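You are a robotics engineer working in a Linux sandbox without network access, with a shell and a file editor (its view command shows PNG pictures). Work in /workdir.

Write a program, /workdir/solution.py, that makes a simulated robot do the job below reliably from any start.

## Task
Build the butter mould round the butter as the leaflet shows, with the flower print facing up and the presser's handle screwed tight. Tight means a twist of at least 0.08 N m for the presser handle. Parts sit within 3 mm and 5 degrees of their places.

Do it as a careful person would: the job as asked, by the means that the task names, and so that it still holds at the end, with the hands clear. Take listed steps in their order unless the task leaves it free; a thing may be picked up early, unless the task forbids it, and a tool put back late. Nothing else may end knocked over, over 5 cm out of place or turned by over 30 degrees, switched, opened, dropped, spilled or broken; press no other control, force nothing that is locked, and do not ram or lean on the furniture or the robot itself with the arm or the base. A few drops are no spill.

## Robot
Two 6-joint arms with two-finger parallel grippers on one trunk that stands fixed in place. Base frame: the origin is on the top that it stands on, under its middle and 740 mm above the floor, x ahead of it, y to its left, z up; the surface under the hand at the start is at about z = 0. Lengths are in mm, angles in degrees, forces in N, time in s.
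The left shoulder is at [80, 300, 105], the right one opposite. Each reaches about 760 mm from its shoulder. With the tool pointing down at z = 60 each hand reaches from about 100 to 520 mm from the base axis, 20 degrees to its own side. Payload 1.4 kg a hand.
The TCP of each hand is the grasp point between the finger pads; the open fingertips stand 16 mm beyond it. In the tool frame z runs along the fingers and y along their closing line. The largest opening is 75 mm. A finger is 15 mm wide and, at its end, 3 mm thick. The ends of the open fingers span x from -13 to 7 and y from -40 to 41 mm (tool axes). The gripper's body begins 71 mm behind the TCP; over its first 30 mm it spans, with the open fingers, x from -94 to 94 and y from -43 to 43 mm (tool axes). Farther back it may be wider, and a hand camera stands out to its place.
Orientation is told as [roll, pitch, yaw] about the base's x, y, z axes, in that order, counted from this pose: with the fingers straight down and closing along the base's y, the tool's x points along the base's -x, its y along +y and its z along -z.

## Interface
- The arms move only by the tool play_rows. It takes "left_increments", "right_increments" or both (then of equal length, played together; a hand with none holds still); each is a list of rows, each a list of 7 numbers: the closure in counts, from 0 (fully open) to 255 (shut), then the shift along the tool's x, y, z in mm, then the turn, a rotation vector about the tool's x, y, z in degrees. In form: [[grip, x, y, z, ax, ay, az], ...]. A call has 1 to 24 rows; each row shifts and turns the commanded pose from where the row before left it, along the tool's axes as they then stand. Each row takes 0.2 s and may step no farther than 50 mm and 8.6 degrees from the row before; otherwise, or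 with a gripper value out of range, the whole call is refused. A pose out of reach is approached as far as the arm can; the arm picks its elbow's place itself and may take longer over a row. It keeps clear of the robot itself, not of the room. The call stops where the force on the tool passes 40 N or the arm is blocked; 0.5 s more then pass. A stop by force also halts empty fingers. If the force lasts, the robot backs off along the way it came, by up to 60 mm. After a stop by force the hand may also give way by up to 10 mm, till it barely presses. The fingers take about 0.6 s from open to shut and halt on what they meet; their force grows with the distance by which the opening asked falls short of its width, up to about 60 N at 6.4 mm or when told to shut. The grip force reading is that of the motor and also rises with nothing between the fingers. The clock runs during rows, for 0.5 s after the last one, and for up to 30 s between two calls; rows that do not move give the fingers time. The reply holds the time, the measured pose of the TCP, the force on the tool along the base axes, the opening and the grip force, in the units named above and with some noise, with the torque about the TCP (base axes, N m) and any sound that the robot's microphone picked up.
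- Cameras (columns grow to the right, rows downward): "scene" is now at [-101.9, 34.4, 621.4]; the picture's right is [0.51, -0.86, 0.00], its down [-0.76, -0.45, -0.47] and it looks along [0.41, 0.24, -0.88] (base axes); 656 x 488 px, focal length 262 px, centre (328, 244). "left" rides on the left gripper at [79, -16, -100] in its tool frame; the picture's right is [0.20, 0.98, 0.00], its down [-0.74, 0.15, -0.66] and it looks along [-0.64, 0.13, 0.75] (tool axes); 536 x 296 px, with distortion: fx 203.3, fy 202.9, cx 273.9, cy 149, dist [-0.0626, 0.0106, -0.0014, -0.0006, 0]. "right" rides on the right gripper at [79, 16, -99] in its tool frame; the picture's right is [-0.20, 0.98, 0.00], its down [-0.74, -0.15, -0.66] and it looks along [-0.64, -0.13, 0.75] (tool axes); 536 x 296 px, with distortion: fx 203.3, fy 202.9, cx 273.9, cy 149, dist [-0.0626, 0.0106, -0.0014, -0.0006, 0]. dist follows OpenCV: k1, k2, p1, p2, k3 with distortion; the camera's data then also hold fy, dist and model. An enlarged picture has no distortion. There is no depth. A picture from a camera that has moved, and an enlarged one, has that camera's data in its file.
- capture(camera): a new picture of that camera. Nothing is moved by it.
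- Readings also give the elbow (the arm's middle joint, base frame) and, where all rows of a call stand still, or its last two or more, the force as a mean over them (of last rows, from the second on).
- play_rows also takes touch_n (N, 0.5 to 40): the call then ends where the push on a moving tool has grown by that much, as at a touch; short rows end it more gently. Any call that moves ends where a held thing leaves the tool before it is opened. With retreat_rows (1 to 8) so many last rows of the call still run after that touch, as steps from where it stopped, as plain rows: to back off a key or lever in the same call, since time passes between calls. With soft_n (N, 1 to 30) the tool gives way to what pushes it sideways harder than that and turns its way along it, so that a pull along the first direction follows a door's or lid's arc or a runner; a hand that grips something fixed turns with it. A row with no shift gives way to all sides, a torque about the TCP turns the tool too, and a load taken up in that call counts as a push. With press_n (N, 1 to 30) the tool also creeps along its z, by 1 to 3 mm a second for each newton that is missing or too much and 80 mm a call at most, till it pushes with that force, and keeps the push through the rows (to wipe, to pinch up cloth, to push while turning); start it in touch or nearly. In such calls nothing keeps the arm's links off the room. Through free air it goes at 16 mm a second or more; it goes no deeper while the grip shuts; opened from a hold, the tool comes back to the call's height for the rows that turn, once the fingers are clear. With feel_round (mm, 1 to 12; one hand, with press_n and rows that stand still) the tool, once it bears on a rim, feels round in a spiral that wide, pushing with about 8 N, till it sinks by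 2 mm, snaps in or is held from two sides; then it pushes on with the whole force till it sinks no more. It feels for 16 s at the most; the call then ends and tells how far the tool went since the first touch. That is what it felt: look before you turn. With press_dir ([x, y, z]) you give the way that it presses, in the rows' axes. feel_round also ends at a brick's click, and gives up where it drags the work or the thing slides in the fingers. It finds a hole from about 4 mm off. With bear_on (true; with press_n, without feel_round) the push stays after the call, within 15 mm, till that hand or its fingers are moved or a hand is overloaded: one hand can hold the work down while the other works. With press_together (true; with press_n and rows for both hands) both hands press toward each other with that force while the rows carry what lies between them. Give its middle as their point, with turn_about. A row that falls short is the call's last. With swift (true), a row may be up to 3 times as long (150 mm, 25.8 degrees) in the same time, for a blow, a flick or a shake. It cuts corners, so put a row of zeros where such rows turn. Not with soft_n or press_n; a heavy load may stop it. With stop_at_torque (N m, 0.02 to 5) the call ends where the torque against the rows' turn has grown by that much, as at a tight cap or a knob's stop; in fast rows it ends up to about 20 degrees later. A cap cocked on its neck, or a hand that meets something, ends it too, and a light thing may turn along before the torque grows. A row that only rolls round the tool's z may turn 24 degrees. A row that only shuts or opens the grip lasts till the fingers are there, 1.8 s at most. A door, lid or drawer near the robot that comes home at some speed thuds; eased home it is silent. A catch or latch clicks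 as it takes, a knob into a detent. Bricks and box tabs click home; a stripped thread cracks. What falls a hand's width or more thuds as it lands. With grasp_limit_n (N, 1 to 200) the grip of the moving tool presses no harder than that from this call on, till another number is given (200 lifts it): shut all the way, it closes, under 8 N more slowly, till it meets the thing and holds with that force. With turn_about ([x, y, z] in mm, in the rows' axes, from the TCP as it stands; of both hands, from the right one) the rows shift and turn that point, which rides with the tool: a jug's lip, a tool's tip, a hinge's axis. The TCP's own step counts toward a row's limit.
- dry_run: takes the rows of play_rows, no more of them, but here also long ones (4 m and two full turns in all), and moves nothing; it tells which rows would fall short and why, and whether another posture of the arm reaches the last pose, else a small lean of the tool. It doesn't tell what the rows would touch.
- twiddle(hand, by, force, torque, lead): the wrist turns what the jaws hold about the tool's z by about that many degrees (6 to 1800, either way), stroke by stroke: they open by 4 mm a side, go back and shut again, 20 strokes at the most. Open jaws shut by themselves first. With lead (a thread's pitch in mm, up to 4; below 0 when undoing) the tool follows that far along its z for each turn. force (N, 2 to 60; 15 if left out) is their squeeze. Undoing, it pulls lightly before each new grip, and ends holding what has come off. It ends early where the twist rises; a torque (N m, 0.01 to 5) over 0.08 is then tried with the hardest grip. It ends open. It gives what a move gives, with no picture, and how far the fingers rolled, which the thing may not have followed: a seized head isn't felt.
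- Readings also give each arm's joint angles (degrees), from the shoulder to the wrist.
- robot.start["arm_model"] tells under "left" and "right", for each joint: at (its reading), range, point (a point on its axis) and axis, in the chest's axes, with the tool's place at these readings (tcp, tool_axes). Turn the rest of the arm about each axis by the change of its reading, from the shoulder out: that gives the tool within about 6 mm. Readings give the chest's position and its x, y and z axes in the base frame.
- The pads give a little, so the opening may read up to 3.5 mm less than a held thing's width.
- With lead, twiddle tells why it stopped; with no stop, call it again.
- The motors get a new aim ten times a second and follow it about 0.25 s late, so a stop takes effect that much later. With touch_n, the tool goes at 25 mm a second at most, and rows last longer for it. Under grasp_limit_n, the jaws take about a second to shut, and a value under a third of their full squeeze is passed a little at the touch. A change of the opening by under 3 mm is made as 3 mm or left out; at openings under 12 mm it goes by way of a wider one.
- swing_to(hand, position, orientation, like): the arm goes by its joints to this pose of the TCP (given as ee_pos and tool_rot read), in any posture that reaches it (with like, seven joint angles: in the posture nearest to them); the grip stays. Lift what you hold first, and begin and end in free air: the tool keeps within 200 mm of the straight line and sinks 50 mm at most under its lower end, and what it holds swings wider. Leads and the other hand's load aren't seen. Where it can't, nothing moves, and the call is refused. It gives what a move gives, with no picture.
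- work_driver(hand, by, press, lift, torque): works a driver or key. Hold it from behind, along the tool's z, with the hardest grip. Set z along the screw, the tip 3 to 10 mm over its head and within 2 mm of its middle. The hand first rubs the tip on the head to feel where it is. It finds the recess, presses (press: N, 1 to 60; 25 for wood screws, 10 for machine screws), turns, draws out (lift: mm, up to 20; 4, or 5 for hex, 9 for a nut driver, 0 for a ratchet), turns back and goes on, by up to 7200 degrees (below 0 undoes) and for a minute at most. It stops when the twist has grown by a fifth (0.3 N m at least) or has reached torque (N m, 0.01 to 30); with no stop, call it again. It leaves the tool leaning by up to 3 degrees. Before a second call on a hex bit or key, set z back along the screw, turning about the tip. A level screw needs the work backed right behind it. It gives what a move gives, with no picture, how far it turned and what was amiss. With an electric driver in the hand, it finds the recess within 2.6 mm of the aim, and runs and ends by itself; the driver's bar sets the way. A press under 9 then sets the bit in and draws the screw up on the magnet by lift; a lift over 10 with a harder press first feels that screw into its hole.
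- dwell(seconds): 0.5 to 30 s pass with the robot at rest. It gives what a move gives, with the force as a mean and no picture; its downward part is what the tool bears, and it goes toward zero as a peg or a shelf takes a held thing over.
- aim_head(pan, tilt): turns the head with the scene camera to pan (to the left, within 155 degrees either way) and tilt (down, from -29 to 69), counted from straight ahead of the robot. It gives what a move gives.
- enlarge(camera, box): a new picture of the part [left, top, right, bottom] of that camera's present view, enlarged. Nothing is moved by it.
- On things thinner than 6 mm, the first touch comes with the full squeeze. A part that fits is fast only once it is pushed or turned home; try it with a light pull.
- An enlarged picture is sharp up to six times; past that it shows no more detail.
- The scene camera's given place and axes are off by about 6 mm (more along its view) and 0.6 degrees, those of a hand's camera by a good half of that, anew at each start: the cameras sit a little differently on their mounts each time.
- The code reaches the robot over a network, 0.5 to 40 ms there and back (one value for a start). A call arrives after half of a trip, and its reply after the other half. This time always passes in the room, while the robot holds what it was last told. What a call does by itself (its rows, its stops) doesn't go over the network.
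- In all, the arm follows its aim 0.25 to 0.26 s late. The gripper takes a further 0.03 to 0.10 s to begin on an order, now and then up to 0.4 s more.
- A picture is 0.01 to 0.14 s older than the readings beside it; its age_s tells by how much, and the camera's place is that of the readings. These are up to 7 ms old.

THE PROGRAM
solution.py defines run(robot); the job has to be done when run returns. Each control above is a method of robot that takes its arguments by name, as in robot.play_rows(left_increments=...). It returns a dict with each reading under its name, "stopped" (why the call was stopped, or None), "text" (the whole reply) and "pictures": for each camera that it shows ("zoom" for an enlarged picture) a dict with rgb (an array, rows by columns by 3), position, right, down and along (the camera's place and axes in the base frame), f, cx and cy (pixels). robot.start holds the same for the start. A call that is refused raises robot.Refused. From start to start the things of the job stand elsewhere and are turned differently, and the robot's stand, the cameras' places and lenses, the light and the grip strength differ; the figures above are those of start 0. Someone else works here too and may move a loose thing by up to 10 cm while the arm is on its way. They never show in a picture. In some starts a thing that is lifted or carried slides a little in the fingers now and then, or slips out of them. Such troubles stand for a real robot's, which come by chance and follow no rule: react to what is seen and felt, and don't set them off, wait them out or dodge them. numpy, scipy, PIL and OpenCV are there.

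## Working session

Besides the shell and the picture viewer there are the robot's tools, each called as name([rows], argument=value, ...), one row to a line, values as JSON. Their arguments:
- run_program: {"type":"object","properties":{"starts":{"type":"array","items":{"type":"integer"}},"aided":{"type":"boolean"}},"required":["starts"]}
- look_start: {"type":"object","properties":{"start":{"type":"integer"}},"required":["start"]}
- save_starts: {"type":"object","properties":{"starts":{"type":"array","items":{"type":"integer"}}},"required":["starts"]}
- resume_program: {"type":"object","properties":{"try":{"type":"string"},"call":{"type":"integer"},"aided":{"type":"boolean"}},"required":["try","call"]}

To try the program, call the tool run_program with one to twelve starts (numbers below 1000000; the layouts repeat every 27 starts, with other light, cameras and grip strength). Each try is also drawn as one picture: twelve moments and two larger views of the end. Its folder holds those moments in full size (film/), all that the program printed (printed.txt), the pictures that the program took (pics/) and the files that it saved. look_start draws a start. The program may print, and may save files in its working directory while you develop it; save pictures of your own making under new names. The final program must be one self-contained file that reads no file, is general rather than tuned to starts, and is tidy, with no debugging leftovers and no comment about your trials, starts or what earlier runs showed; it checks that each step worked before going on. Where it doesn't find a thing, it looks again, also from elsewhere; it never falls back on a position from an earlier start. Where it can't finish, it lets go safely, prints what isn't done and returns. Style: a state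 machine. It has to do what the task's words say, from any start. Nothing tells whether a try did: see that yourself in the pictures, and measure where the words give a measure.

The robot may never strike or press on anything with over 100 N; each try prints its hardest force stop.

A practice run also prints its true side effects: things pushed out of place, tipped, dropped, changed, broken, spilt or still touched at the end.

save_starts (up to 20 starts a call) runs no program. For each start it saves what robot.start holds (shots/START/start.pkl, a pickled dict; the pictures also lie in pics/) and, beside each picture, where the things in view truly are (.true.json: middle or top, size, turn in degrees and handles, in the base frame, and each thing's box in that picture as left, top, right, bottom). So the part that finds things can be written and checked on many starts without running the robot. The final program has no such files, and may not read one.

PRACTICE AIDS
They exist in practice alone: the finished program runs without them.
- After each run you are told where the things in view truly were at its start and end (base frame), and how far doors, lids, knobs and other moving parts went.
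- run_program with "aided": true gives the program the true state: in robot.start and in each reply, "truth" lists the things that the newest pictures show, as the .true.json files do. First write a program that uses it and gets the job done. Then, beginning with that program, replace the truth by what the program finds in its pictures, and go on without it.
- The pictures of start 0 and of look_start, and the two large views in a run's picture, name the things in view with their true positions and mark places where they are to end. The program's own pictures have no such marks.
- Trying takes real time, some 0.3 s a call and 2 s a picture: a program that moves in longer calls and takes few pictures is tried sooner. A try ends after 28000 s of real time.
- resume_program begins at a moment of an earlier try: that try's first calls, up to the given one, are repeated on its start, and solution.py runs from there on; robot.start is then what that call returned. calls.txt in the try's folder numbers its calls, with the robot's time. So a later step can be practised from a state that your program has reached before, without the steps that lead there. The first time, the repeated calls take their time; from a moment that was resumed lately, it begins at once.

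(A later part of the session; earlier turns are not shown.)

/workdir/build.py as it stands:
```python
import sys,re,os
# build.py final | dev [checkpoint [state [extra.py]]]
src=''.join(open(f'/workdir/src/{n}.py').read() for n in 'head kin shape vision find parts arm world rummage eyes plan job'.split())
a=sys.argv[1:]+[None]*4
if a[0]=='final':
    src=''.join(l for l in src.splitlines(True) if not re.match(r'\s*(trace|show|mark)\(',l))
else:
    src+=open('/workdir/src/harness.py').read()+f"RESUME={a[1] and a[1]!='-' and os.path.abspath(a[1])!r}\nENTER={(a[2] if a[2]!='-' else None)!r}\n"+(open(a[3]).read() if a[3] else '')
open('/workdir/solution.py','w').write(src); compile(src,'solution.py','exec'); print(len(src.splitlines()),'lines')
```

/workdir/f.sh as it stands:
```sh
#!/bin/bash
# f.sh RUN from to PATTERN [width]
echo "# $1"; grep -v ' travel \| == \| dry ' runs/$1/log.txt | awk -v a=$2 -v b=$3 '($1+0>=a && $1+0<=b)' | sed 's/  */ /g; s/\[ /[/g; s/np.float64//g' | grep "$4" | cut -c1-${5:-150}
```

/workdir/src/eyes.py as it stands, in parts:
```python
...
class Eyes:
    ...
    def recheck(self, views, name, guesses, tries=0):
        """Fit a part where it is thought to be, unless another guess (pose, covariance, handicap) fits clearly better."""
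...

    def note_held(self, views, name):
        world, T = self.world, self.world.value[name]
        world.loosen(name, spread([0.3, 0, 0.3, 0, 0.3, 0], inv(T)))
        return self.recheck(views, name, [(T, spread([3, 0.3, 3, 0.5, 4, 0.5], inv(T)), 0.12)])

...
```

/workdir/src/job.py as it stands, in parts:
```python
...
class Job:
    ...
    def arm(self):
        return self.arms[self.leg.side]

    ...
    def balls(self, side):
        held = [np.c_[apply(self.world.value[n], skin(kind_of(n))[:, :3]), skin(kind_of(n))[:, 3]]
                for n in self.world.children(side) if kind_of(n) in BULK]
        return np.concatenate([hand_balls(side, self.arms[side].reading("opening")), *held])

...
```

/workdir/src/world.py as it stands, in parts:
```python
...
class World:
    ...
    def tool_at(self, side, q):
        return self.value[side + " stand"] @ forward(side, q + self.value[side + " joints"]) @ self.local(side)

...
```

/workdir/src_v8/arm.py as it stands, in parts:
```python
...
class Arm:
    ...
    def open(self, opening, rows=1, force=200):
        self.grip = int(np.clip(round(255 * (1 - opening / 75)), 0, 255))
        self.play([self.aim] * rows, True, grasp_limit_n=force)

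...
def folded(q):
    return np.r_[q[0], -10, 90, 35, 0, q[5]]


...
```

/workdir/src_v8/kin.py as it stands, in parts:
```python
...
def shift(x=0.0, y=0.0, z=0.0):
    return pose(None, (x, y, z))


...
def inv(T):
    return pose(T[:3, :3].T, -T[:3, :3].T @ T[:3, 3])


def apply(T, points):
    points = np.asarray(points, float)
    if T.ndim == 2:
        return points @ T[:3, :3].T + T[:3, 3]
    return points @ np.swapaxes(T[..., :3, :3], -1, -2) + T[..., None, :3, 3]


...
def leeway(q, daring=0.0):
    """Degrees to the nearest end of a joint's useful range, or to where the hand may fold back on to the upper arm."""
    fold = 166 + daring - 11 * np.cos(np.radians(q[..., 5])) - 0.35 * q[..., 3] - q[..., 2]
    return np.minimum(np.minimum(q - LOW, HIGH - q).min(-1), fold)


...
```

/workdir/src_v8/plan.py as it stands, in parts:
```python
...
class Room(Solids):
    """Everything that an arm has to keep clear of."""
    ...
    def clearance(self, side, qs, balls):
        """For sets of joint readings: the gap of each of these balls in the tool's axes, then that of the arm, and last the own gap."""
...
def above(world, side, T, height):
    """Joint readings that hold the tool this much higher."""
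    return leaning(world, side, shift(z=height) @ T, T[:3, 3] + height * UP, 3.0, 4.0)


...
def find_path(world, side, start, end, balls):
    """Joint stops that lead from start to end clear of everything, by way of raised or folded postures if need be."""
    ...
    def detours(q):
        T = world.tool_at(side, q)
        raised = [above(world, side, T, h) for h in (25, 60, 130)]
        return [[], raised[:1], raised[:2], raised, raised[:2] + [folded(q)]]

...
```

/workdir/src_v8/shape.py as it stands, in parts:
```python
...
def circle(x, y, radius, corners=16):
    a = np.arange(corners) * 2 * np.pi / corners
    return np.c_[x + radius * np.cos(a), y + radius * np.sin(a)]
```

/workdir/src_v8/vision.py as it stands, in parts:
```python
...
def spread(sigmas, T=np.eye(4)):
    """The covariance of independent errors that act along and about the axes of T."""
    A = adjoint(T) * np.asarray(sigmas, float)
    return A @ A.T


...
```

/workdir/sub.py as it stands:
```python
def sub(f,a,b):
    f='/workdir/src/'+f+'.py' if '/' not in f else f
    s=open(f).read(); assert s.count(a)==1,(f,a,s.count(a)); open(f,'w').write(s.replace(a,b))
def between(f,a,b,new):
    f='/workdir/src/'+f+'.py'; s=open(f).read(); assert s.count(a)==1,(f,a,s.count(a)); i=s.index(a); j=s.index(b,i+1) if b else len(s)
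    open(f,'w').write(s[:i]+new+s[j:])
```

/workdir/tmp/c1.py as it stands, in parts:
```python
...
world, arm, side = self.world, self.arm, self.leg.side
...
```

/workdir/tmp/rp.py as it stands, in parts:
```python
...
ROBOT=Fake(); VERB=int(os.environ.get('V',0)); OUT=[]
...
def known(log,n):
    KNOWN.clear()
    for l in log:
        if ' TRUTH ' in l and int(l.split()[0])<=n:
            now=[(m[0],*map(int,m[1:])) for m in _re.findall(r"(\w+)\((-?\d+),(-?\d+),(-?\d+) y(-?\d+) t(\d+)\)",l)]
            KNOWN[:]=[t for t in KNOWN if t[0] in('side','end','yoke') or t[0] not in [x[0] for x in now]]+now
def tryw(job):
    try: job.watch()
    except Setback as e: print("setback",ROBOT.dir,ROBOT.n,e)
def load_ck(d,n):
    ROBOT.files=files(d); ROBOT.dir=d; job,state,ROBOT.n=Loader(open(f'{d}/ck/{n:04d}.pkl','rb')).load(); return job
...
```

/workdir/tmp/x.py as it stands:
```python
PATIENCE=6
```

```bash
cd /workdir; ./f.sh 042_start164 176 182 "side 1" 130; cat > tmp/c13.py <<'EOF'
exec(open('/workdir/tmp/rp.py').read().split("if __name__")[0])
VERB=1
d='runs/'+sys.argv[1]; log=open(d+'/log.txt').read().splitlines()
job=load_ck(d,int(sys.argv[2])); job.gripping=lambda:True
for n in map(int,sys.argv[3:]):
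    ROBOT.n=n-3; known(log,n); tryw(job)
EOF
SUB='[["+ handicap < 0.7:","+ handicap < 0.82:"]]' python3 tmp/c13.py 042_start164 173 176 182 187 | grep "side 1\|ERR" | cut -c1-130
```

```text
# 042_start164
 176 184 note l side 1 0.75 0.43 59 0.76 [0.28 -0.35 -0.96 0.2 -0.45 0.32] True
 176 184 note l side 1 0.81 0.77 120 0.18 [0.01 0.11 -0.1 0.08 -0.06 -0.07] True
 176 184 note s side 1 0.47 0.26 41 0.25 [-0.36 -0.05 0.54 0.03 0.09 0.05] True
 176 184 note l side 1 0.75 0.43 58 0.47 [2.25 -0.2 -2.96 0.11 -1.81 0.16] True
 176 184 note l side 1 0.82 0.78 119 0.15 [-0.5 0.06 0.54 0.09 0.33 -0. ] True
 176 184 note s side 1 0.61 0.54 41 1.33 [1.54 0.23 -1.24 -0. -1.03 -0.03] True
 176 184 note s side 1 0.64 0.58 42 0.46 [3.64 0.2 -2.33 0.08 -1.94 -0.03] True
 176 184 note l side 1 0.81 0.75 118 1.36 [-0.36 -0.17 -1.24 0.09 -0.54 0.13] True
 176 184 note l side 1 0.74 0.42 57 0.22 [-0.05 -0.08 -0.02 0.02 0.02 0.01] True
 176 184 no mishap side 1 [0.57 0.51 0.51] [-0. -0.18 -0.57 0.26 -0.41 0.26]
 182 190 note l side 1 0.77 0.44 59 0.08 [0.03 -0.05 -0.03 0. -0.03 0.01] True
 182 190 note l side 1 0.78 0.73 121 0.02 [0.06 0.02 -0.06 -0. -0.04 -0.02] True
 182 190 note s side 1 0.57 0.39 31 0.08 [0.16 0.02 -0.11 0. -0.13 0.02] True
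 182 190 no mishap side 1 [0.61] [0.25 -0.01 -0.21 -0. -0.2 -0.01]
176  note l side 1 0.75 0.43 59 0.76 [ 0.28 -0.35 -0.96  0.2  -0.45  0.32] True
176  note l side 1 0.81 0.77 120 0.18 [ 0.01  0.11 -0.1   0.08 -0.06 -0.07] True
176  note s side 1 0.47 0.26 41 0.25 [-0.36 -0.05  0.54  0.03  0.09  0.05] True
176  note l side 1 0.75 0.43 58 0.47 [ 2.25 -0.2  -2.96  0.11 -1.81  0.16] True
176  note l side 1 0.82 0.78 119 0.15 [-0.5   0.06  0.54  0.09  0.33 -0.  ] True
176  note s side 1 0.61 0.54 41 1.33 [ 1.54  0.23 -1.24 -0.   -1.03 -0.03] True
176  note s side 1 0.64 0.58 42 0.46 [ 3.64  0.2  -2.33  0.08 -1.94 -0.03] True
176  note l side 1 0.81 0.75 118 1.36 [-0.36 -0.17 -1.24  0.09 -0.54  0.13] True
176  note l side 1 0.74 0.42 57 0.22 [-0.05 -0.08 -0.02  0.02  0.02  0.01] True
176  no mishap side 1 [0.57 0.51 0.51] [-0.   -0.18 -0.57  0.26 -0.41  0.26]
176   ERR watch side [2.5  0.31 3.19] tilt 0.99 3
182  note l side 1 0.78 0.44 60 0.09 [ 0.03 -0.06 -0.03  0.   -0.03  0.01] True
182  note l side 1 0.78 0.73 121 0.02 [ 0.06  0.02 -0.06 -0.   -0.05 -0.03] True
182  note s side 1 0.61 0.40 31 0.17 [ 0.33  0.03 -0.3  -0.01 -0.2   0.01] True
182  note l side 1 0.78 0.44 59 0.03 [ 0.55 -0.12 -0.52 -0.05 -0.44  0.03] True
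182  note l side 1 0.78 0.73 120 0.12 [ 0.32  0.12 -0.29 -0.01 -0.21 -0.08] True
182  note s side 1 0.74 0.68 32 0.81 [ 1.31  0.1  -1.33 -0.01 -0.81 -0.02] True
182  note s side 1 0.74 0.68 32 0.16 [ 2.21 -0.   -2.16  0.04 -1.43  0.03] True
182  note l side 1 0.79 0.73 118 0.25 [ 0.23  0.1  -0.09 -0.14 -0.29 -0.16] True
182  note l side 1 0.78 0.43 58 0.07 [-0.02 -0.05  0.02  0.01  0.01  0.01] True
182  no mishap side 1 [0.61 0.55 0.55] [ 0.38 -0.   -0.37 -0.01 -0.27 -0.01]
182   ERR watch side [0.67 0.43 2.64] tilt 0.57 2
187  note l side 1 0.72 0.46 49 0.02 [ 0.02 -0.02 -0.01  0.01 -0.02  0.01] True
187  note l side 1 0.79 0.79 97 0.02 [ 0.05 -0.02 -0.02 -0.   -0.04  0.  ] True
187  note s side 1 0.51 0.35 27 0.02 [-0.07 -0.01  0.08  0.    0.02  0.01] True
187  note l side 1 0.72 0.45 49 0.03 [ 0.24 -0.12 -0.11 -0.02 -0.23  0.07] True
187  note l side 1 0.81 0.80 97 0.04 [-0.19 -0.09  0.34 -0.05  0.08  0.03] True
187  note s side 1 0.67 0.58 28 2.23 [ 1.93  0.43 -2.24  0.11 -1.04 -0.15] True
187  note s side 1 0.69 0.61 28 0.21 [ 2.46  0.16 -1.94  0.05 -1.38 -0.06] True
187  note l side 1 0.78 0.76 95 0.09 [-0.03  0.07 -0.32 -0.05 -0.24 -0.06] True
187  note l side 1 0.72 0.45 49 0.02 [ 0.03 -0.04  0.01 -0.   -0.05  0.01] True
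187  no mishap side 1 [0.6  0.53 0.53] [ 0.02 -0.02  0.03  0.   -0.04  0.01]
187   ERR watch side [1.56 0.81 2.62] tilt 0.50 2
```

```bash
cd /workdir
(time python3 tmp/rp.py side 041 042 > /tmp/a0.txt 2>&1) 2>&1 | grep real &
(SUB='[["+ handicap < 0.7:","+ handicap < 0.78:"],["[(T, spread([3, 0.3, 3, 0.5, 4, 0.5], inv(T)), 0.12)]","[(T, spread([0.8, 0.3, 0.8, 0.3, 3, 0.3], inv(T)), 0.03), (T, spread([3, 0.3, 3, 0.5, 4, 0.5], inv(T)), 0.12)]"]]' python3 tmp/rp.py side 041 042 > /tmp/a1.txt 2>&1); wait; cat /tmp/a0.txt /tmp/a1.txt
```

```text
Still running in the background as job /tmp/bash_jobs.1000/afe8ce5e9f9e (pid 10548).
```

```bash
cd /workdir; ./f.sh 042_start179 150 200 "SETB\|LEG\|travel" 150; grep -n "travel\|== \|SETB" runs/042_start179/log.txt | awk -F: '{print $2}' | awk '$1>=150 && $1<=190' | cut -c1-110; grep "travel\|== \|SETB\|LEG" runs/042_start180/log.txt | awk '$1>=160 && $1<=200' | cut -c1-130
```

```text
# 042_start179
 157 167 LEG side 1 left side B lean -5.00 [75.87 0. 72.46] 3.14 [468.2 168.51 19.93] 12
 168 182 SETBACK the left arm has no clear way
 169 184 LEG side 1 left side B lean -5.01 [75.39 0. 72.12] 4.11 [468.11 168.52 19.9 ] 12
 169 184 SETBACK the left arm has no clear way
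 170 187 LEG side 1 left None lean -5.01 [75.39 0. 72.12] 4.42 [255. 540. 0.] 12
 190 203 LEG side 1 left side B lean 25.00 [-70.77 -0. 73.25] 0.71 [468.39 168.57 19.91] 12
 150   164 == check side 2
 157   167 == choose side 2
 157   167 == approach side 1
 158   169 travel left [  2.43  34.2   52.53  78.43   7.24 101.5 ] 1
 161   175 == grasp side 1
 161   175 travel left [  3.14  43.04  49.31  81.87   5.69 102.09] 1
 168   182 == carry side 1
 168   182 travel left [-36.57  36.89  54.37  81.67   6.92  76.66] none
 168   182 SETBACK the left arm has no clear way
 168   182 == recover side 1
 169   184 == choose side 1
 169   184 == carry side 1
 169   184 travel left [-36.57  36.89  54.38  81.66   6.91  76.66] none
 169   184 SETBACK the left arm has no clear way
 169   184 == recover side 1
 170   187 == choose side 1
 170   187 == carry side 1
 170   187 travel left [ 25.35   2.83 106.51  69.06   6.44  82.94] 3
 172   191 == set_down side 1
 178   195 == release side 1
 183   200 == check side 1
 190   203 == choose side 1
 190   203 == approach side 1
 164   171 == choose side 2
 164   171 LEG side 1 right side A lean 20.00 [-71.58  -0.    73.26] 0.96 [ 225.68 -234.27   19.9 ] 12
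 164   171 == approach side 1
 165   174 travel right [ 66.93  40.7   39.7   74.06  12.7  -36.  ] 1
 167   178 == grasp side 1
 167   178 travel right [ 67.32  49.99  34.47  78.61  12.78 -35.55] 1
 174   185 == carry side 1
 174   185 travel right [  7.55 -31.88 124.41  82.67 -20.66  92.06] none
 174   185 SETBACK the right arm has no clear way
 174   185 == recover side 1
 175   187 == choose side 1
 175   187 LEG side 1 right side A lean 19.96 [-70.5   -0.    71.26] 3.12 [ 225.62 -234.22   19.9 ] 12
 175   187 == carry side 1
 175   187 travel right [  7.57 -31.88 124.42  82.67 -20.64  92.07] none
 175   187 SETBACK the right arm has no clear way
 175   187 == recover side 1
 176   190 == choose side 1
 176   190 LEG side 1 right side A lean 19.96 [-70.5   -0.    71.26] 5.62 [ 225.62 -234.22   19.9 ] 12
 176   190 == carry side 1
 176   190 travel right [  7.58 -31.88 124.43  82.67 -20.63  92.08] none
 176   190 SETBACK the right arm has no clear way
 176   190 == recover side 1
 177   192 == choose side 1
 177   192 LEG side 1 right None lean 19.96 [-70.5   -0.    71.26] 4.12 [ 300. -540.    0.] 12
 177   192 == carry side 1
 177   192 travel right [-50.23  17.95  87.57  58.7  -12.76  36.9 ] 2
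 180   203 == set_down side 1
 186   209 == release side 1
 191   214 == check side 1
 198   216 == choose side 1
 198   216 LEG side 1 right side A lean -10.00 [73.26  0.   72.8 ] 0.73 [ 225.44 -233.88   19.9 ] 12
 198   216 == approach side 1
 199   218 travel right [-44.49   8.7   87.61  81.59   8.4   44.06] 1
```

```bash
cd /workdir; cat src/plan.py
```

```text
# ---------------------------------------------------------------- planning grips and paths

Grip = namedtuple("Grip", "T width slack depth drop cost")
Node = namedtuple("Node", "goal T entry skew")
Leg = namedtuple("Leg", "name side grip spin goal place cost")
# The heights over its place at which a part has to find its way into, or on to, something.
GATES = {"plate": [7], "butter": [-1.5], "side": [8], "end": [68], "yoke": [30, 8], "presser": [8], "handle": [14]}
# The height of the line about which a part may be tipped on its way in, and by how many degrees at each height.
SKEW_IN = {"yoke": (22, [0, 8, 20], [6, 12, 22]), "end": (0, [30, 55, 68], [0, 3, 7])}
SKEW_OUT = {"yoke": (36, [0], [25]), "butter": (24, [0, 30], [10, 20]), "plate": (6, [0, 10], [4, 12]),
            "presser": (8, [0, 10], [4, 12]), "side": (70, [0], [5]), "end": (62, [0], [5])}
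CLEAR = 8.0


def hand_balls(side, opening):
    """Balls (x, y, z, radius) that fill the hand, in the tool's axes; the first are the points of the fingers' ends."""
    half, eye = opening / 2, -17 if side == "left" else 17
    tips = [(x, s * (half + y), z, 0) for z, back, front, inner, outer in np.linspace(FINGER[0], FINGER[1], TIPS // 8)
            for x in (back, front) for y in (inner, outer) for s in (-1, 1)]
    bones = [(x, s * (half + y), z, r) for z, back, y, r in ((-25, -33, 7.5, 9), (-45, -52, 13, 14))
             for x in np.linspace(back, -2, 4) for s in (-1, 1)]
    body = [(x, y, -71, 21) for x in (-78, -44, -10) for y in (-max(half + 12, 28), 0, max(half + 12, 28))]
    rest = [(-44, 0, z, 38) for z in (-110, -150, -190)] + [(85, eye, -112, 25), (55, eye, -112, 18), (20, 0, -112, 18)]
    return np.array(tips + bones + body + rest, float)


TIPS = 64
HAND = len(hand_balls("left", 0))
UNDERSIDE = np.array([(-78, 0, -71, 21), (-44, 0, -110, 38), (87, 0, -107, 25), (-33, 0, -25, 9)], float)
ARM_BALLS = [np.array(b, float) for b in ([(0, 0, 264, 55), (0, 0, 190, 45)], [(-20, 0, z, 50) for z in (50, 120, 190, 252)],
                                          [(0, 0, 35, 42), (-30, 0, 74, 40), (-65, 0, 74, 40)])]


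def pinch(top, width, depth, drop=0.0, xs=(0,), yaws=(0,), cost=0.0):
    """Grips at many leans about the closing line, with the fingertips this deep below a top face; they let go at the height drop."""
    grips = []
    for lean in range(-45, 66, 5):
        a = np.radians(lean)
        low = max(z * np.cos(a) + u * np.sin(a) for u, z in ((6.5, 6), (-6, 6), (-25, -20)))
        grips += [Grip(top @ shift(x, 0, low - depth) @ turn("z", yaw) @ turn("y", 180 - lean) @ shift(z=-10),
                       width, min(18, 75 - width), depth, drop, cost + (lean / 45) ** 2) for x in xs for yaw in yaws]
    return grips


TOP = {kind: shift(z=bulk[2]) for kind, bulk in BULK.items()}
GRIPS = {
    "plate": pinch(TOP["plate"], 50, 9.5) + pinch(TOP["plate"], 50, 9.5, xs=(-42, -21, 21, 42), cost=1.0),
    "butter": pinch(TOP["butter"], 47, 32),
    "side": pinch(TOP["side"], 12, 20, 1, (-75, 0, 75), (0, 180)) + pinch(TOP["side"], 12, 24, 1, (-88, 88), (0, 180), 1.5)
    + pinch(TOP["side"], 12, 9, 5, yaws=(0, 180), cost=9.0),
    "end": pinch(TOP["end"], 11.4, 6.5, 3) + pinch(TOP["end"], 11.4, 6.5, 3, (-13, 13), cost=1.0)
    + pinch(TOP["end"], 11.4, 10, 9.5, cost=6.0) + pinch(TOP["end"], 58, 11, 14.5, yaws=(90,), cost=10.0),
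    "yoke": pinch(TOP["yoke"], 14, 12, 1) + pinch(TOP["yoke"], 14, 12, 3, (-40, 40), cost=1.0),
    "presser": pinch(TOP["presser"], 50, 7.5, 5) + pinch(TOP["presser"], 50, 7.5, 5, (-42, -21, 21, 42), cost=2.0),
    "handle": [Grip(shift(z=35) @ turn("y", 180 - lean) @ shift(z=-6), 36, 18, 26, 0, (lean / 120) ** 2) for lean in range(-130, 131, 5)],
}


def fits(kind, grip):
    """Whether the open hand keeps clear of the part itself."""
    balls, planes = hand_balls("left", grip.width + 6), SHAPES[kind].planes
    return ((planes[..., :3] @ apply(grip.T, balls[:, :3]).T - planes[..., 3:]).max(1) > 0.7 * balls[:, 3] + 1).all()


def righting_grips(kind):
    """Grips from all sides, to stand a fallen part up; a side board that lies flat is too wide for all but those on a corner tooth."""
    x, y, z, _ = BULK[kind]
    middle, half = (shift(z=32), [51, 7, 10]) if kind == "yoke" else (centre(kind), [x, y, z / 2])
    grips = []
    for R in Rotation.create_group("O").as_matrix().round() if kind not in ("butter", "handle") else []:
        along, across, up = np.abs(R.T @ half)
        if across < 31:
            xs = np.unique(np.clip([12 - along, 24 - along, 0, along - 24, along - 12], -max(along - 12, 0), max(along - 12, 0)))
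            grips += pinch(middle @ pose(R) @ shift(z=up), 2 * across, min(2 * up - 2.2, 16), np.inf, xs, cost=1.0)[::2]
        if kind == "side" and R[0, 1] and R[1, 2]:
            for end in (-95.25, 95.25):
                for grip in pinch(shift(end, 0, 72) @ pose(R) @ shift(z=6), 9.5, 10, np.inf, cost=3.0):
                    outward = (grip._replace(T=shift(z=d) @ grip.T, slack=10) for d in np.arange(3, 7.6, 0.5))
                    grips += itertools.islice((g for g in outward if fits(kind, g)), 1)
    return [grip for grip in grips if fits(kind, grip)]


def way_in(kind, part, hold):
    """The direction from which the fingers slide on to a part, and how far they go past its outline."""
    tool = part @ hold
    tilt = tool[..., 2, 1:2]
    way = UP - tilt * tool[..., :3, 1] - 0.15 * np.abs(tilt) * tool[..., :3, 2]
    way = (way / np.linalg.norm(way, axis=-1, keepdims=True))[..., None]
    tips = apply(tool, [(6.5, 0, 16), (-6, 0, 16), (-25, 0, -10)])
    return way[..., 0], (apply(part, corners(kind)[::1 + 12 * (kind == "handle")]) @ way).max((-2, -1)) - (tips @ way).min((-2, -1))


def skin(kind):
    """Balls that cover a carried thing."""
    x, y, z, r = BULK[kind]
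    points = grid(np.linspace(-x, x, int(x / 8) + 1), np.linspace(-y, y, int(y / 12) + 1 + (y > 0)), [r, z / 2, z - r])
    return np.c_[points, np.full(len(points), r)]


class Solids:
    """Boxes with rounded outlines, each given as a pose and a bulk."""

    def __init__(self, solids):
        self.frames = np.array([inv(T) for T, _ in solids], np.float32)
        self.sizes = np.array([size for _, size in solids], np.float32)

    def gaps(self, centres):
        """From each point to the nearest solid."""
        p = centres.reshape(-1, 3).astype(np.float32) @ np.swapaxes(self.frames[:, :3, :3], 1, 2) + self.frames[:, None, :3, 3]
        x, y, z, r = self.sizes.T[..., None]
        u, v = np.abs(p[..., 0]) - x, np.abs(p[..., 1]) - y
        aside = np.hypot(np.maximum(u, 0), np.maximum(v, 0)) + np.minimum(np.maximum(u, v), 0) - r
        over = np.abs(p[..., 2] - z / 2) - z / 2
        gap = np.hypot(np.maximum(aside, 0), np.maximum(over, 0)) + np.minimum(np.maximum(aside, over), 0)
        return gap.min(0).reshape(centres.shape[:-1])


def body(less):
    """The arms' feet and shoulders and the mast, as the robot keeps clear of them, less a margin."""
    solids = [(shift(*at[:2]), size) for at in MOUNT.values() for size in ((0, 71, 62, 45), (0, 0, 145, 47))]
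    solids += [(np.eye(4), (0, 0, 52, 57)), (np.eye(4), (0, 0, 125, 37)), (shift(41) @ turn("y", -21), (0, 0, 700, 23 + less))]
    return [(T, (x, y, z - less, r - less)) for T, (x, y, z, r) in solids]


BODY = Solids(body(0))


def from_upper_arm(upper, centres):
    own = (centres - upper[..., None, :3, 3]) @ upper[..., :3, :3]
    own[..., 2] -= np.clip(own[..., 2], 0, UPPER)
    return np.linalg.norm(own, axis=-1)


def own_gap(side, qs, balls):
    """How near the arm comes to where the robot, going by its readings, stops it short of its own body."""
    *links, tool = frames(side, qs)
    centres = apply(tool, balls[:HAND, :3])
    gaps = [np.minimum(BODY.gaps(centres), from_upper_arm(links[0], centres) - 48) - 0.65 * balls[:HAND, 3]]
    gaps += [BODY.gaps(apply(T, b[:, :3])) - 0.7 * b[:, 3] for T, b in zip(links[1:], ARM_BALLS[1:])]
    return np.concatenate(gaps, -1).min(-1)


class Room(Solids):
    """Everything that an arm has to keep clear of."""

    def __init__(self, world, leaving=()):
        self.world = world
        solids = [(world.pose(n), BULK[kind_of(n)]) for n in world.things()
                  if n not in leaving and kind_of(n) != "leaflet" and world.parent[n] not in MOUNT]
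        if "leaflet" in world.value:
            solids.append((world.pose("leaflet") @ shift(y=96) @ turn("x", 27) @ shift(y=-40), (215, 50, 305, 0)))
        if "presser" in world.things() and "presser" not in leaving and world.parent["presser"] not in MOUNT:
            solids.append((world.pose("presser"), (0, 0, 29, 6)))
        super().__init__(solids + body(10) + [(shift(z=-1000), (2000, 2000, 1000, 0))])

    def clearance(self, side, qs, balls):
        """For sets of joint readings: the gap of each of these balls in the tool's axes, then that of the arm, and last the own gap."""
        *links, _ = frames(side, qs + self.world.value[side + " joints"])
        centres = apply(self.world.tool_at(side, qs), balls[:, :3])
        gaps = np.minimum(self.gaps(centres), from_upper_arm(links[0], centres) - 35) - balls[:, 3]
        arm = np.concatenate([self.gaps(apply(T, b[:, :3])) - b[:, 3] for T, b in zip(links, ARM_BALLS)], -1)
        return np.c_[gaps, arm.min(-1), own_gap(side, qs, balls) - 3]


def strain(q):
    """The cost of a posture: nothing in the midst of the joints' ranges, without bound near their ends."""
    room = leeway(q, 6)
    return np.where(room > 1.5, np.minimum(8 / np.maximum(room, 1), 8) ** 1.5 * 0.5, np.inf)


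def leaning(world, side, T, pivot, step, room, daring=0.0):
    """Joint readings for the tool's pose T, leaned outward about a point as far as the wrist needs it."""
    outward = flat(*pivot[:2], np.degrees(np.arctan2(*(pivot - MOUNT[side])[1::-1])), pivot[2])
    qs = world.joints_for(side, outward @ turn("y", -step * np.arange(24)) @ inv(outward) @ T)
    return np.clip(qs[np.argmax(np.minimum(leeway(qs, daring), room))], 0.5 - HIGH, HIGH - 0.5)


def above(world, side, T, height):
    """Joint readings that hold the tool this much higher."""
    return leaning(world, side, shift(z=height) @ T, T[:3, 3] + height * UP, 3.0, 4.0)


def entering(world, side, skew, T, hold, height):
    """Joint readings, and their cost, that hold a part this much above the pose T, tipped as far as reach asks and fit allows."""
    pivot, heights, limits = skew or (0, [0], [0])
    skews = np.linspace(-1, 1, 21 if skew else 1) * np.interp(height, heights, limits)
    tools = shift(z=height) @ T @ shift(z=pivot) @ turn("x", skews) @ shift(z=-pivot) @ hold
    qs = world.joints_for(side, tools)
    costs = strain(qs) + np.abs(skews) / 3
    if np.isfinite(costs.min()):
        return qs[costs.argmin()], costs.min()
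    return leaning(world, side, tools[leeway(qs).argmax()], T[:3, 3] + height * UP, 0.25, 1.5, 6.0), np.inf


def find_path(world, side, start, end, balls):
    """Joint stops that lead from start to end clear of everything, by way of raised or folded postures if need be."""
    room = Room(world)
    ends = room.clearance(side, np.array([start, end]), balls).min(0)

    def detours(q):
        T = world.tool_at(side, q)
        raised = [above(world, side, T, h) for h in (25, 60, 130)]
        return [[], raised[:1], raised[:2], raised, raised[:2] + [folded(q)]]

    known = {}

    def cost(a, b):
        key = (*a, *b)
        if key not in known:
            qs = between(a, b, 2.5)
            gaps = room.clearance(side, qs, balls)
            steps = np.linalg.norm(np.diff(world.tool_at(side, qs)[:, :3, 3], axis=0), axis=1)
            tight = np.clip(1 - gaps.min(1) / 35, 0, 2) ** 2
            barred = (gaps < np.minimum(CLEAR, ends - 1.0)).any() or leeway(qs[1:]).min() < min(1, leeway(start), leeway(end)) - 1
            known[key] = steps.sum() + np.abs(b - a).max() * 3 + 12 * steps @ (tight[1:] + tight[:-1]) + 1e5 * barred
        return known[key]

    arrivals = detours(end)
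    paths = [[start, *out, *back[::-1], end] for out in detours(start) for back in arrivals]
    price, path = min(((sum(map(cost, p, p[1:])), p) for p in paths), key=lambda pair: pair[0])
    return path[1:] if price < 1e5 else None


def lookout(world, sides, place, aside):
    """The arm, and its joint readings, whose camera best sees this place from above."""
    options = []
    for side in sides:
        heading = np.degrees(np.arctan2(*(place - MOUNT[side])[1::-1]))
        qs = np.pad(grid(heading + np.arange(-30, 31, 10), np.arange(-40, 55, 5), np.arange(45, 135, 5)), ((0, 0), (0, 3))) + [0, 0, 0, 82, 0, 0]
        miss = np.linalg.norm(apply(world.tool_at(side, qs), [[-30, aside, 170]])[:, 0] - place, axis=1)
        miss += 1e3 * ((Room(world).clearance(side, qs, hand_balls(side, 75)).min(1) < 20) | (leeway(qs) < 2))
        miss += 3 * np.maximum(150 - world.tool_at(side, qs)[:, 2, 3], 0)
        options.append((miss.min(), side, qs[miss.argmin()]))
    return min(options)[1:]


def about(axis, degrees):
    return shift(*axis) @ turn("z", degrees) @ shift(*-axis)


def screw_sweep(world, side, tools, axis, margin=3):
    """How many degrees the tool can be turned clockwise round an upright axis."""
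    fine = leeway(world.joints_for(side, about(axis, -np.arange(0, 141, 10)) @ tools[..., None, :, :])) > margin
    return 10 * np.cumprod(fine, -1).sum(-1) - 10


def entry_of(world, name):
    """How far a part has to be lifted to come free."""
    return {"rack": 14, "base": GATES[kind_of(name)][0], "presser": 14}.get(world.parent[name], 4)


class Router:
    """Finds the cheapest way to bring a part to a goal: in one grip, or by setting it down to grip it anew."""

    def __init__(self, world, name, goals, failed, held, righting):
        self.world, self.name, self.kind, self.goals, self.failed = world, name, kind_of(name), goals, failed
        self.grips = GRIPS[self.kind] + (righting_grips(self.kind) if righting else []) + ([held] if held else [])
        self.holds, self.drops, self.prices = (np.array([getattr(g, field) for g in self.grips]) for field in ("T", "drop", "cost"))
        self.rests = [np.eye(4)] + (toppled(self.kind) if righting or self.kind == "handle" else [])
        self.spins = turn("z", np.array(SPINS.get(self.kind, [0, 180]), float))
        self.room = Room(world, [name])
        self.nodes = [Node(None, world.pose(name), entry_of(world, name), SKEW_OUT.get(self.kind))]
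        self.nodes += [Node(goal, T, GATES[self.kind][0], SKEW_IN.get(self.kind)) for goal, T in goals.items()]
        self.costs = np.array([self.reach(node) for node in self.nodes])
        self.checked = set()
        if held:
            start = 0, 0, list(MOUNT).index(world.parent[name]), len(self.grips) - 1
            self.costs[0] = np.inf
            self.costs[start] = 0
            self.checked.add(start)

    def reach(self, node):
        """Costs by the arms' reach alone, for each spin, arm and grip."""
        goal, T, entry, skew = node
        costs = np.full((len(self.spins), 2, len(self.grips)), np.inf, np.float32)
        parts = (T @ self.spins)[:, None]
        tools = parts @ self.holds
        rise = np.maximum(entry + CLEAR, way_in(self.kind, parts, self.holds)[1] + 5 + (self.drops if goal else 0))
        lowest = (tools[..., 2, :3] @ UNDERSIDE[:, :3].T - UNDERSIDE[:, 3]).min(-1) + tools[..., 2, 3]
        usable = (np.abs(tools[..., 2, 1]) < (0.9 if node is self.nodes[0] and self.kind != "handle" else 0.3)) & (lowest > 0) & (rise < 150)
        for s, side in enumerate(MOUNT):
            near = usable & (np.linalg.norm(tools[..., :2, 3] - MOUNT[side][:2], axis=-1) < 700)
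            lifted = tools[near]
            lifted[:, 2, 3] += rise[near]
            costs[:, s][near] = np.maximum(*(strain(self.world.joints_for(side, tool)) for tool in (tools[near], lifted)))
            for k, g in np.argwhere(near & (costs[:, s] > 0.5) & np.isfinite(self.drops)) if skew else []:
                costs[k, s, g] = max(entering(self.world, side, skew, parts[k, 0], self.holds[g], h)[1] for h in (0, rise[k, g]))
            if goal == "handle":
                onward = screw_sweep(self.world, side, shift(z=entry) @ tools, T[:3, 3])
                costs[:, s] += np.where(onward >= 40, 3 - np.minimum(onward, 120) / 40 + 30 * (1 + tools[..., 2, 2]), np.inf)
            costs[:, s] += 8 * tools[..., 2, 1] ** 2 + self.prices / 2
        return costs

    def check(self, n, k, s, g):
        """Add the cost of coming close to other things, to the robot's body, and to postures that have failed."""
        (goal, T, entry, skew), grip, side = self.nodes[n], self.grips[g], list(MOUNT)[s]
        part, skew = T @ self.spins[k], skew if np.isfinite(grip.drop) else None
        way, sunk = way_in(self.kind, part, grip.T)
        low = grip.drop if goal else 0
        qs = [entering(self.world, side, skew, shift(*h * (way - UP)) @ part, grip.T, h)[0]
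              for h in np.linspace(low, max(entry + CLEAR, low + sunk + 5), 3)]
        qs.append(above(self.world, side, shift(*sunk * way) @ part @ grip.T, 60))
        gaps = self.room.clearance(side, np.array(qs), hand_balls(side, grip.width + (6 if goal else grip.slack)))
        tips, rest, own = gaps[:3, :TIPS].min(), gaps[:3, TIPS:-1].min(), gaps[:, -1].min()
        barred = tips < (3 if goal and self.kind == "side" else 0.9) or rest < -6 or own < -3
        shun = sum(2.5 * np.exp(-np.sum((q - qs[0]) ** 2) / 200) for arm, q in self.failed if arm == side)
        self.costs[n, k, s, g] += np.inf if barred else 2 * max(0, 1 - rest / 15) ** 2 + max(0, -rest) + 0.4 * max(0, 15 - own) + shun
        self.checked.add((n, k, s, g))

    def add_rests(self, free):
        """Offer places on the table where the part may be set down."""
        for step in np.argwhere(np.isfinite(self.costs)).tolist():
            if tuple(step) not in self.checked:
                self.check(*step)
        spots = []
        for rest in self.rests if np.isfinite(self.costs[0]).any() else []:
            x, y, _ = np.ptp(apply(rest, corners(self.kind)), axis=0) / 2
            ring = np.c_[circle(0, 0, max(x, 40) + 20, 12), np.full(12, 60)]
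            area = grid(np.linspace(-x - 15, x + 15, 9), np.linspace(-y - 25, y + 25, 5), [0])
            period = 360 // len(self.spins) if rest[2, 2] > 0.9 else 360
            for place in grid(np.arange(120, 560, 45), np.arange(-630, 631, 45), range(0, period, 45 if self.kind == "handle" else 30)):
                T = flat(*place)
                if self.room.gaps(apply(T, area) + 22 * UP).min() > 15 and free(apply(T, area)):
                    spots.append((Node(None, T @ rest, 4, None), 1 - self.room.gaps(apply(T, ring)).min() / 60))
        spots = [spots[i] for i in np.random.default_rng(0).permutation(len(spots))[:1000]]
        self.nodes += [node for node, _ in spots]
        self.costs = np.array([*self.costs, *(self.reach(node) + 0.5 * crowding for node, crowding in spots)])

    def route(self, busy, most):
        """The first leg of the best route of at most so many legs."""
        first_rest = 1 + len(self.goals)
        for _ in range(400):
            costs = self.costs.min(1).reshape(len(self.nodes), -1)
            left = np.where(np.arange(len(self.nodes)) < first_rest, 0.0, np.inf).astype(np.float32)
            left[0], stages = np.inf, []
            for _ in range(most):
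                onward = costs + left[:, None]
                carry = onward.min(0)
                stages.append((onward, costs + carry))
                left[first_rest:] = stages[-1][1][first_rest:].min(1) + 3.0
            total = costs[0] + carry + np.repeat([0 if side == busy else 0.4 for side in MOUNT], len(self.grips))
            if not np.isfinite(total.min()):
                return None
            steps, n, hold = [], 0, total.argmin()
            for stage in range(most - 1, -1, -1):
                s, g = divmod(hold, len(self.grips))
                steps += [(m, self.costs[m, :, s, g].argmin(), s, g) for m in (n, stages[stage][0][:, hold].argmin())]
                n = steps[-1][0]
                if n < first_rest:
                    break
                hold = stages[stage - 1][1][n].argmin()
            unchecked = set(steps) - self.checked
            if not unchecked:
                (_, k, s, g), (n, j, _, _) = steps[:2]
                goal, T = self.nodes[n][:2]
                place = T @ self.spins[j] @ inv(self.spins[k])
                return Leg(self.name, list(MOUNT)[s], self.grips[g], self.spins[k], goal, place, total.min())
            for step in unchecked:
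                self.check(*step)
        return None


def choose_leg(world, names, goals, busy, free, failed, held=None):
    """The next move for any of these like parts toward any of these goals; the simplest routes are tried first."""
    legs = []
    for most, righting, enough in ((1, False, 6), (3, False, 18), (4, True, np.inf)):
        for name in names:
            router = Router(world, name, goals, failed, held, righting)
            if most > 1:
                router.add_rests(free)
            legs += filter(None, [router.route(busy, most)])
        if any(leg.cost < enough for leg in legs):
            return min(legs, key=lambda leg: leg.cost)
    return None
```

```bash
cd /workdir; cat /tmp/a0.txt /tmp/a1.txt; cat > tmp/c14.py <<'EOF'
exec(open('/workdir/tmp/rp.py').read().split("if __name__")[0])
for d,n,q in (('runs/042_start179',168,[-36.57,36.89,54.37,81.67,6.92,76.66]),('runs/042_start180',174,[7.55,-31.88,124.41,82.67,-20.66,92.06])):
    job=load_ck(d,n); w=job.world; s=job.leg.side; q=np.array(q); balls=job.balls(s); room=Room(w)
    for name,qq in (('start',job.arm.q),('end',q)):
        T=w.tool_at(s,qq); qs=np.array([qq]+[above(w,s,T,h) for h in (25,60,130)]+[folded(qq)])
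        g=room.clearance(s,qs,balls)
        for a,b in zip(qs,g): print(name,a.round(),b.min().round(),b.argmin()-len(balls),leeway(a).round(1), apply(w.tool_at(s,a),balls[min(b.argmin(),len(balls)-1),:3]).round())
EOF
python3 tmp/c14.py
```

```text
start [  3.  45.  50.  82.   5. 102.] -5.0 -73 6.2 [575. 552.  93.]
start [  3.  42.  50.  82.   5. 102.] -9.0 -75 5.8 [579. 551.  46.]
start [  3.  36.  52.  79.   6. 102.] -16.0 -75 8.6 [586. 552.  89.]
start [  2.  32.  45.  82.   7. 102.] -25.0 -75 6.2 [595. 554. 172.]
start [  3. -10.  90.  35.   0. 102.] 112.0 0 15.9 [483. 339. 368.]
end [-37.  37.  54.  82.   7.  77.] 29.0 -59 6.3 [506. 206. 100.]
end [-37.  35.  52.  83.   7.  77.] 34.0 -24 5.0 [469. 112.  88.]
end [-37.  31.  52.  82.   8.  76.] 54.0 -60 6.2 [519. 199. 123.]
end [-38.  24.  48.  80.  10.  76.] 107.0 -75 7.9 [564. 232. 200.]
end [-37. -10.  90.  35.   0.  77.] 112.0 0 41.3 [410.  70. 360.]
start [ 67.  47.  42.  73.  13. -36.] 7.0 -12 14.8 [271.   2.  29.]
start [ 67.  52.  27.  84.  13. -36.] 32.0 -12 4.4 [271.   2.  54.]
start [ 67.  45.  34.  78.  13. -36.] 53.0 -6 9.7 [278.  -7.  75.]
start [ 67.  34.  38.  72.  13. -36.] 97.0 -6 16.0 [286.  13. 119.]
start [ 67. -10.  90.  35.   0. -36.] 112.0 0 53.0 [285. -82. 243.]
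end [  8. -32. 124.  83. -21.  92.] 15.0 -24 5.3 [ 215. -186.   62.]
end [ 10. -39. 123.  83. -23.  94.] 4.0 -24 4.6 [ 226. -186.   88.]
end [ 17. -49. 121.  83. -29. 101.] 34.0 -21 5.1 [ 234. -188.  122.]
end [ 30. -48. 108.  88. -39. 112.] 84.0 0 0.5 [ 205. -131.  262.]
end [  8. -10.  90.  35.   0.  92.] 112.0 0 25.9 [397. -57. 396.]
```

```bash
cd /workdir; cat > /tmp/ed.py <<'EOF'
from sub import *
sub('plan','''    def detours(q):
        T = world.tool_at(side, q)
        raised = [above(world, side, T, h) for h in (25, 60, 130)]
        return [[], raised[:1], raised[:2], raised, raised[:2] + [folded(q)]]
''','''    def detours(q, swerves):
        T = world.tool_at(side, q)
        raised = [above(world, side, T, h) for h in (25, 60, 130)]
        swerved = [[above(world, side, shift(*aside) @ T, 70)] for aside in swerves]
        return [[], raised[:1], raised[:2], raised, raised[:2] + [folded(q)], *swerved]
''')
sub('plan','''    arrivals = detours(end)
    paths = [[start, *out, *back[::-1], end] for out in detours(start) for back in arrivals]
    price, path = min(((sum(map(cost, p, p[1:])), p) for p in paths), key=lambda pair: pair[0])
    return path[1:] if price < 1e5 else None
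''','''    for swerves in ([], circle(0, 0, 70, 8)):
        paths = [[start, *out, *back[::-1], end] for out, back in itertools.product(detours(start, swerves), detours(end, swerves))]
        price, path = min(((sum(map(cost, p, p[1:])), p) for p in paths), key=lambda pair: pair[0])
        if price < 1e5:
            return path[1:]
    return None
''')
EOF
python3 /tmp/ed.py; cat > tmp/c14.py <<'EOF'
exec(open('/workdir/tmp/rp.py').read().split("if __name__")[0])
for d,n,q in (('runs/042_start179',168,[-36.57,36.89,54.37,81.67,6.92,76.66]),('runs/042_start180',174,[7.55,-31.88,124.41,82.67,-20.66,92.06])):
    job=load_ck(d,n); w=job.world; s=job.leg.side; q=np.array(q); balls=job.balls(s); t=time.process_time()
    print(find_path(w,s,job.arm.q,q,balls),time.process_time()-t)
EOF
python3 tmp/c14.py
```

```text
[array([  3.36,  24.12,  67.58,  82.2 ,   5.37, 102.51]), array([-28.23,  32.22,  47.98,  80.04,   7.88,  85.31]), array([-36.57,  36.89,  54.37,  81.67,   6.92,  76.66])] 0.47810655299999993
[array([ 67.12,  52.4 ,  26.61,  83.61,  13.03, -35.78]), array([ -4.91, -55.26, 118.47,  86.95, -27.25,  75.77]), array([  7.55, -31.88, 124.41,  82.67, -20.66,  92.06])] 1.2694797550000003
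```

```bash
cat /tmp/bash_jobs.1000/afe8ce5e9f9e/stdout
```

```text
real	10m23.214s
side 47 mean [0.18 0.15 0.31] rms [0.63 0.66 0.7 ] worst x [1.17 1.32 1.56 2.01] y [1.1  1.26 2.27]
side 47 mean [0.12 0.14 0.2 ] rms [0.52 0.65 0.44] worst x [0.98 1.02 1.24 1.32] y [1.1  1.26 2.27]
```

```bash
cd /workdir
python3 tmp/rp.py end,yoke,butter,presser 042 > /tmp/a0.txt 2>&1 &
(SUB='[["+ handicap < 0.7:","+ handicap < 0.78:"],["[(T, spread([3, 0.3, 3, 0.5, 4, 0.5], inv(T)), 0.12)]","[(T, spread([0.8, 0.3, 0.8, 0.3, 3, 0.3], inv(T)), 0.03), (T, spread([3, 0.3, 3, 0.5, 4, 0.5], inv(T)), 0.12)]"]]' python3 tmp/rp.py end,yoke,butter,presser 042 > /tmp/a1.txt 2>&1); wait; cat /tmp/a0.txt /tmp/a1.txt
```

```text
Still running in the background as job /tmp/bash_jobs.1000/7aefd3bb58f0 (pid 10768).
```

```bash
cat /tmp/bash_jobs.1000/7aefd3bb58f0/stdout
```

```text
end 22 mean [ 0.03 -0.05  0.2 ] rms [0.46 0.63 0.49] worst x [0.69 0.73 0.9  0.91] y [1.03 1.07 1.34]
yoke 44 mean [-0.14 -0.24 -0.13] rms [0.49 0.71 0.41] worst x [0.91 1.11 1.11 1.32] y [1.31 1.38 1.59]
butter 12 mean [-0.75 -0.52 -1.  ] rms [1.6  0.78 1.39] worst x [0.98 1.65 1.67 4.78] y [1.15 1.23 1.25]
presser 11 mean [0.07 0.01 0.91] rms [0.59 0.41 1.04] worst x [0.53 0.59 0.98 1.2 ] y [0.5  0.56 0.72]
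end 22 mean [ 0.03 -0.05  0.2 ] rms [0.46 0.63 0.49] worst x [0.69 0.73 0.9  0.91] y [1.03 1.07 1.34]
yoke 44 mean [-0.14 -0.26 -0.14] rms [0.49 0.71 0.42] worst x [0.91 1.11 1.11 1.32] y [1.34 1.38 1.59]
butter 12 mean [-0.79 -0.52 -1.  ] rms [1.59 0.8  1.38] worst x [0.98 1.65 1.94 4.62] y [1.05 1.23 1.25]
presser 11 mean [0.01 0.02 0.89] rms [0.75 0.4  1.03] worst x [0.53 0.59 0.98 1.92] y [0.5  0.56 0.72]
```

```bash
cd /workdir; cat > /tmp/ed.py <<'EOF'
from sub import *
sub('eyes','+ handicap < 0.7:','+ handicap < 0.78:')
sub('eyes','''    def note_held(self, views, name):
''','''    def note_held(self, views, name):
        """Fit a part in the fingers, where it may have swung round the pads or slid."""
''')
sub('eyes','''        return self.recheck(views, name, [(T, spread([3, 0.3, 3, 0.5, 4, 0.5], inv(T)), 0.12)])''','''        swung, slid = spread([0.8, 0.3, 0.8, 0.3, 3, 0.3], inv(T)), spread([3, 0.3, 3, 0.5, 4, 0.5], inv(T))
        return self.recheck(views, name, [(T, swung, 0.03), (T, slid, 0.12)])''')
EOF
python3 /tmp/ed.py; python3 build.py dev - - tmp/x.py; rm -rf runs/03[0-9]_*/pics runs/03[0-9]_*/film runs/02*/pics runs/02*/film runs/02*/ov; du -sh runs
```

```text
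2573 lines
26G	runs
```

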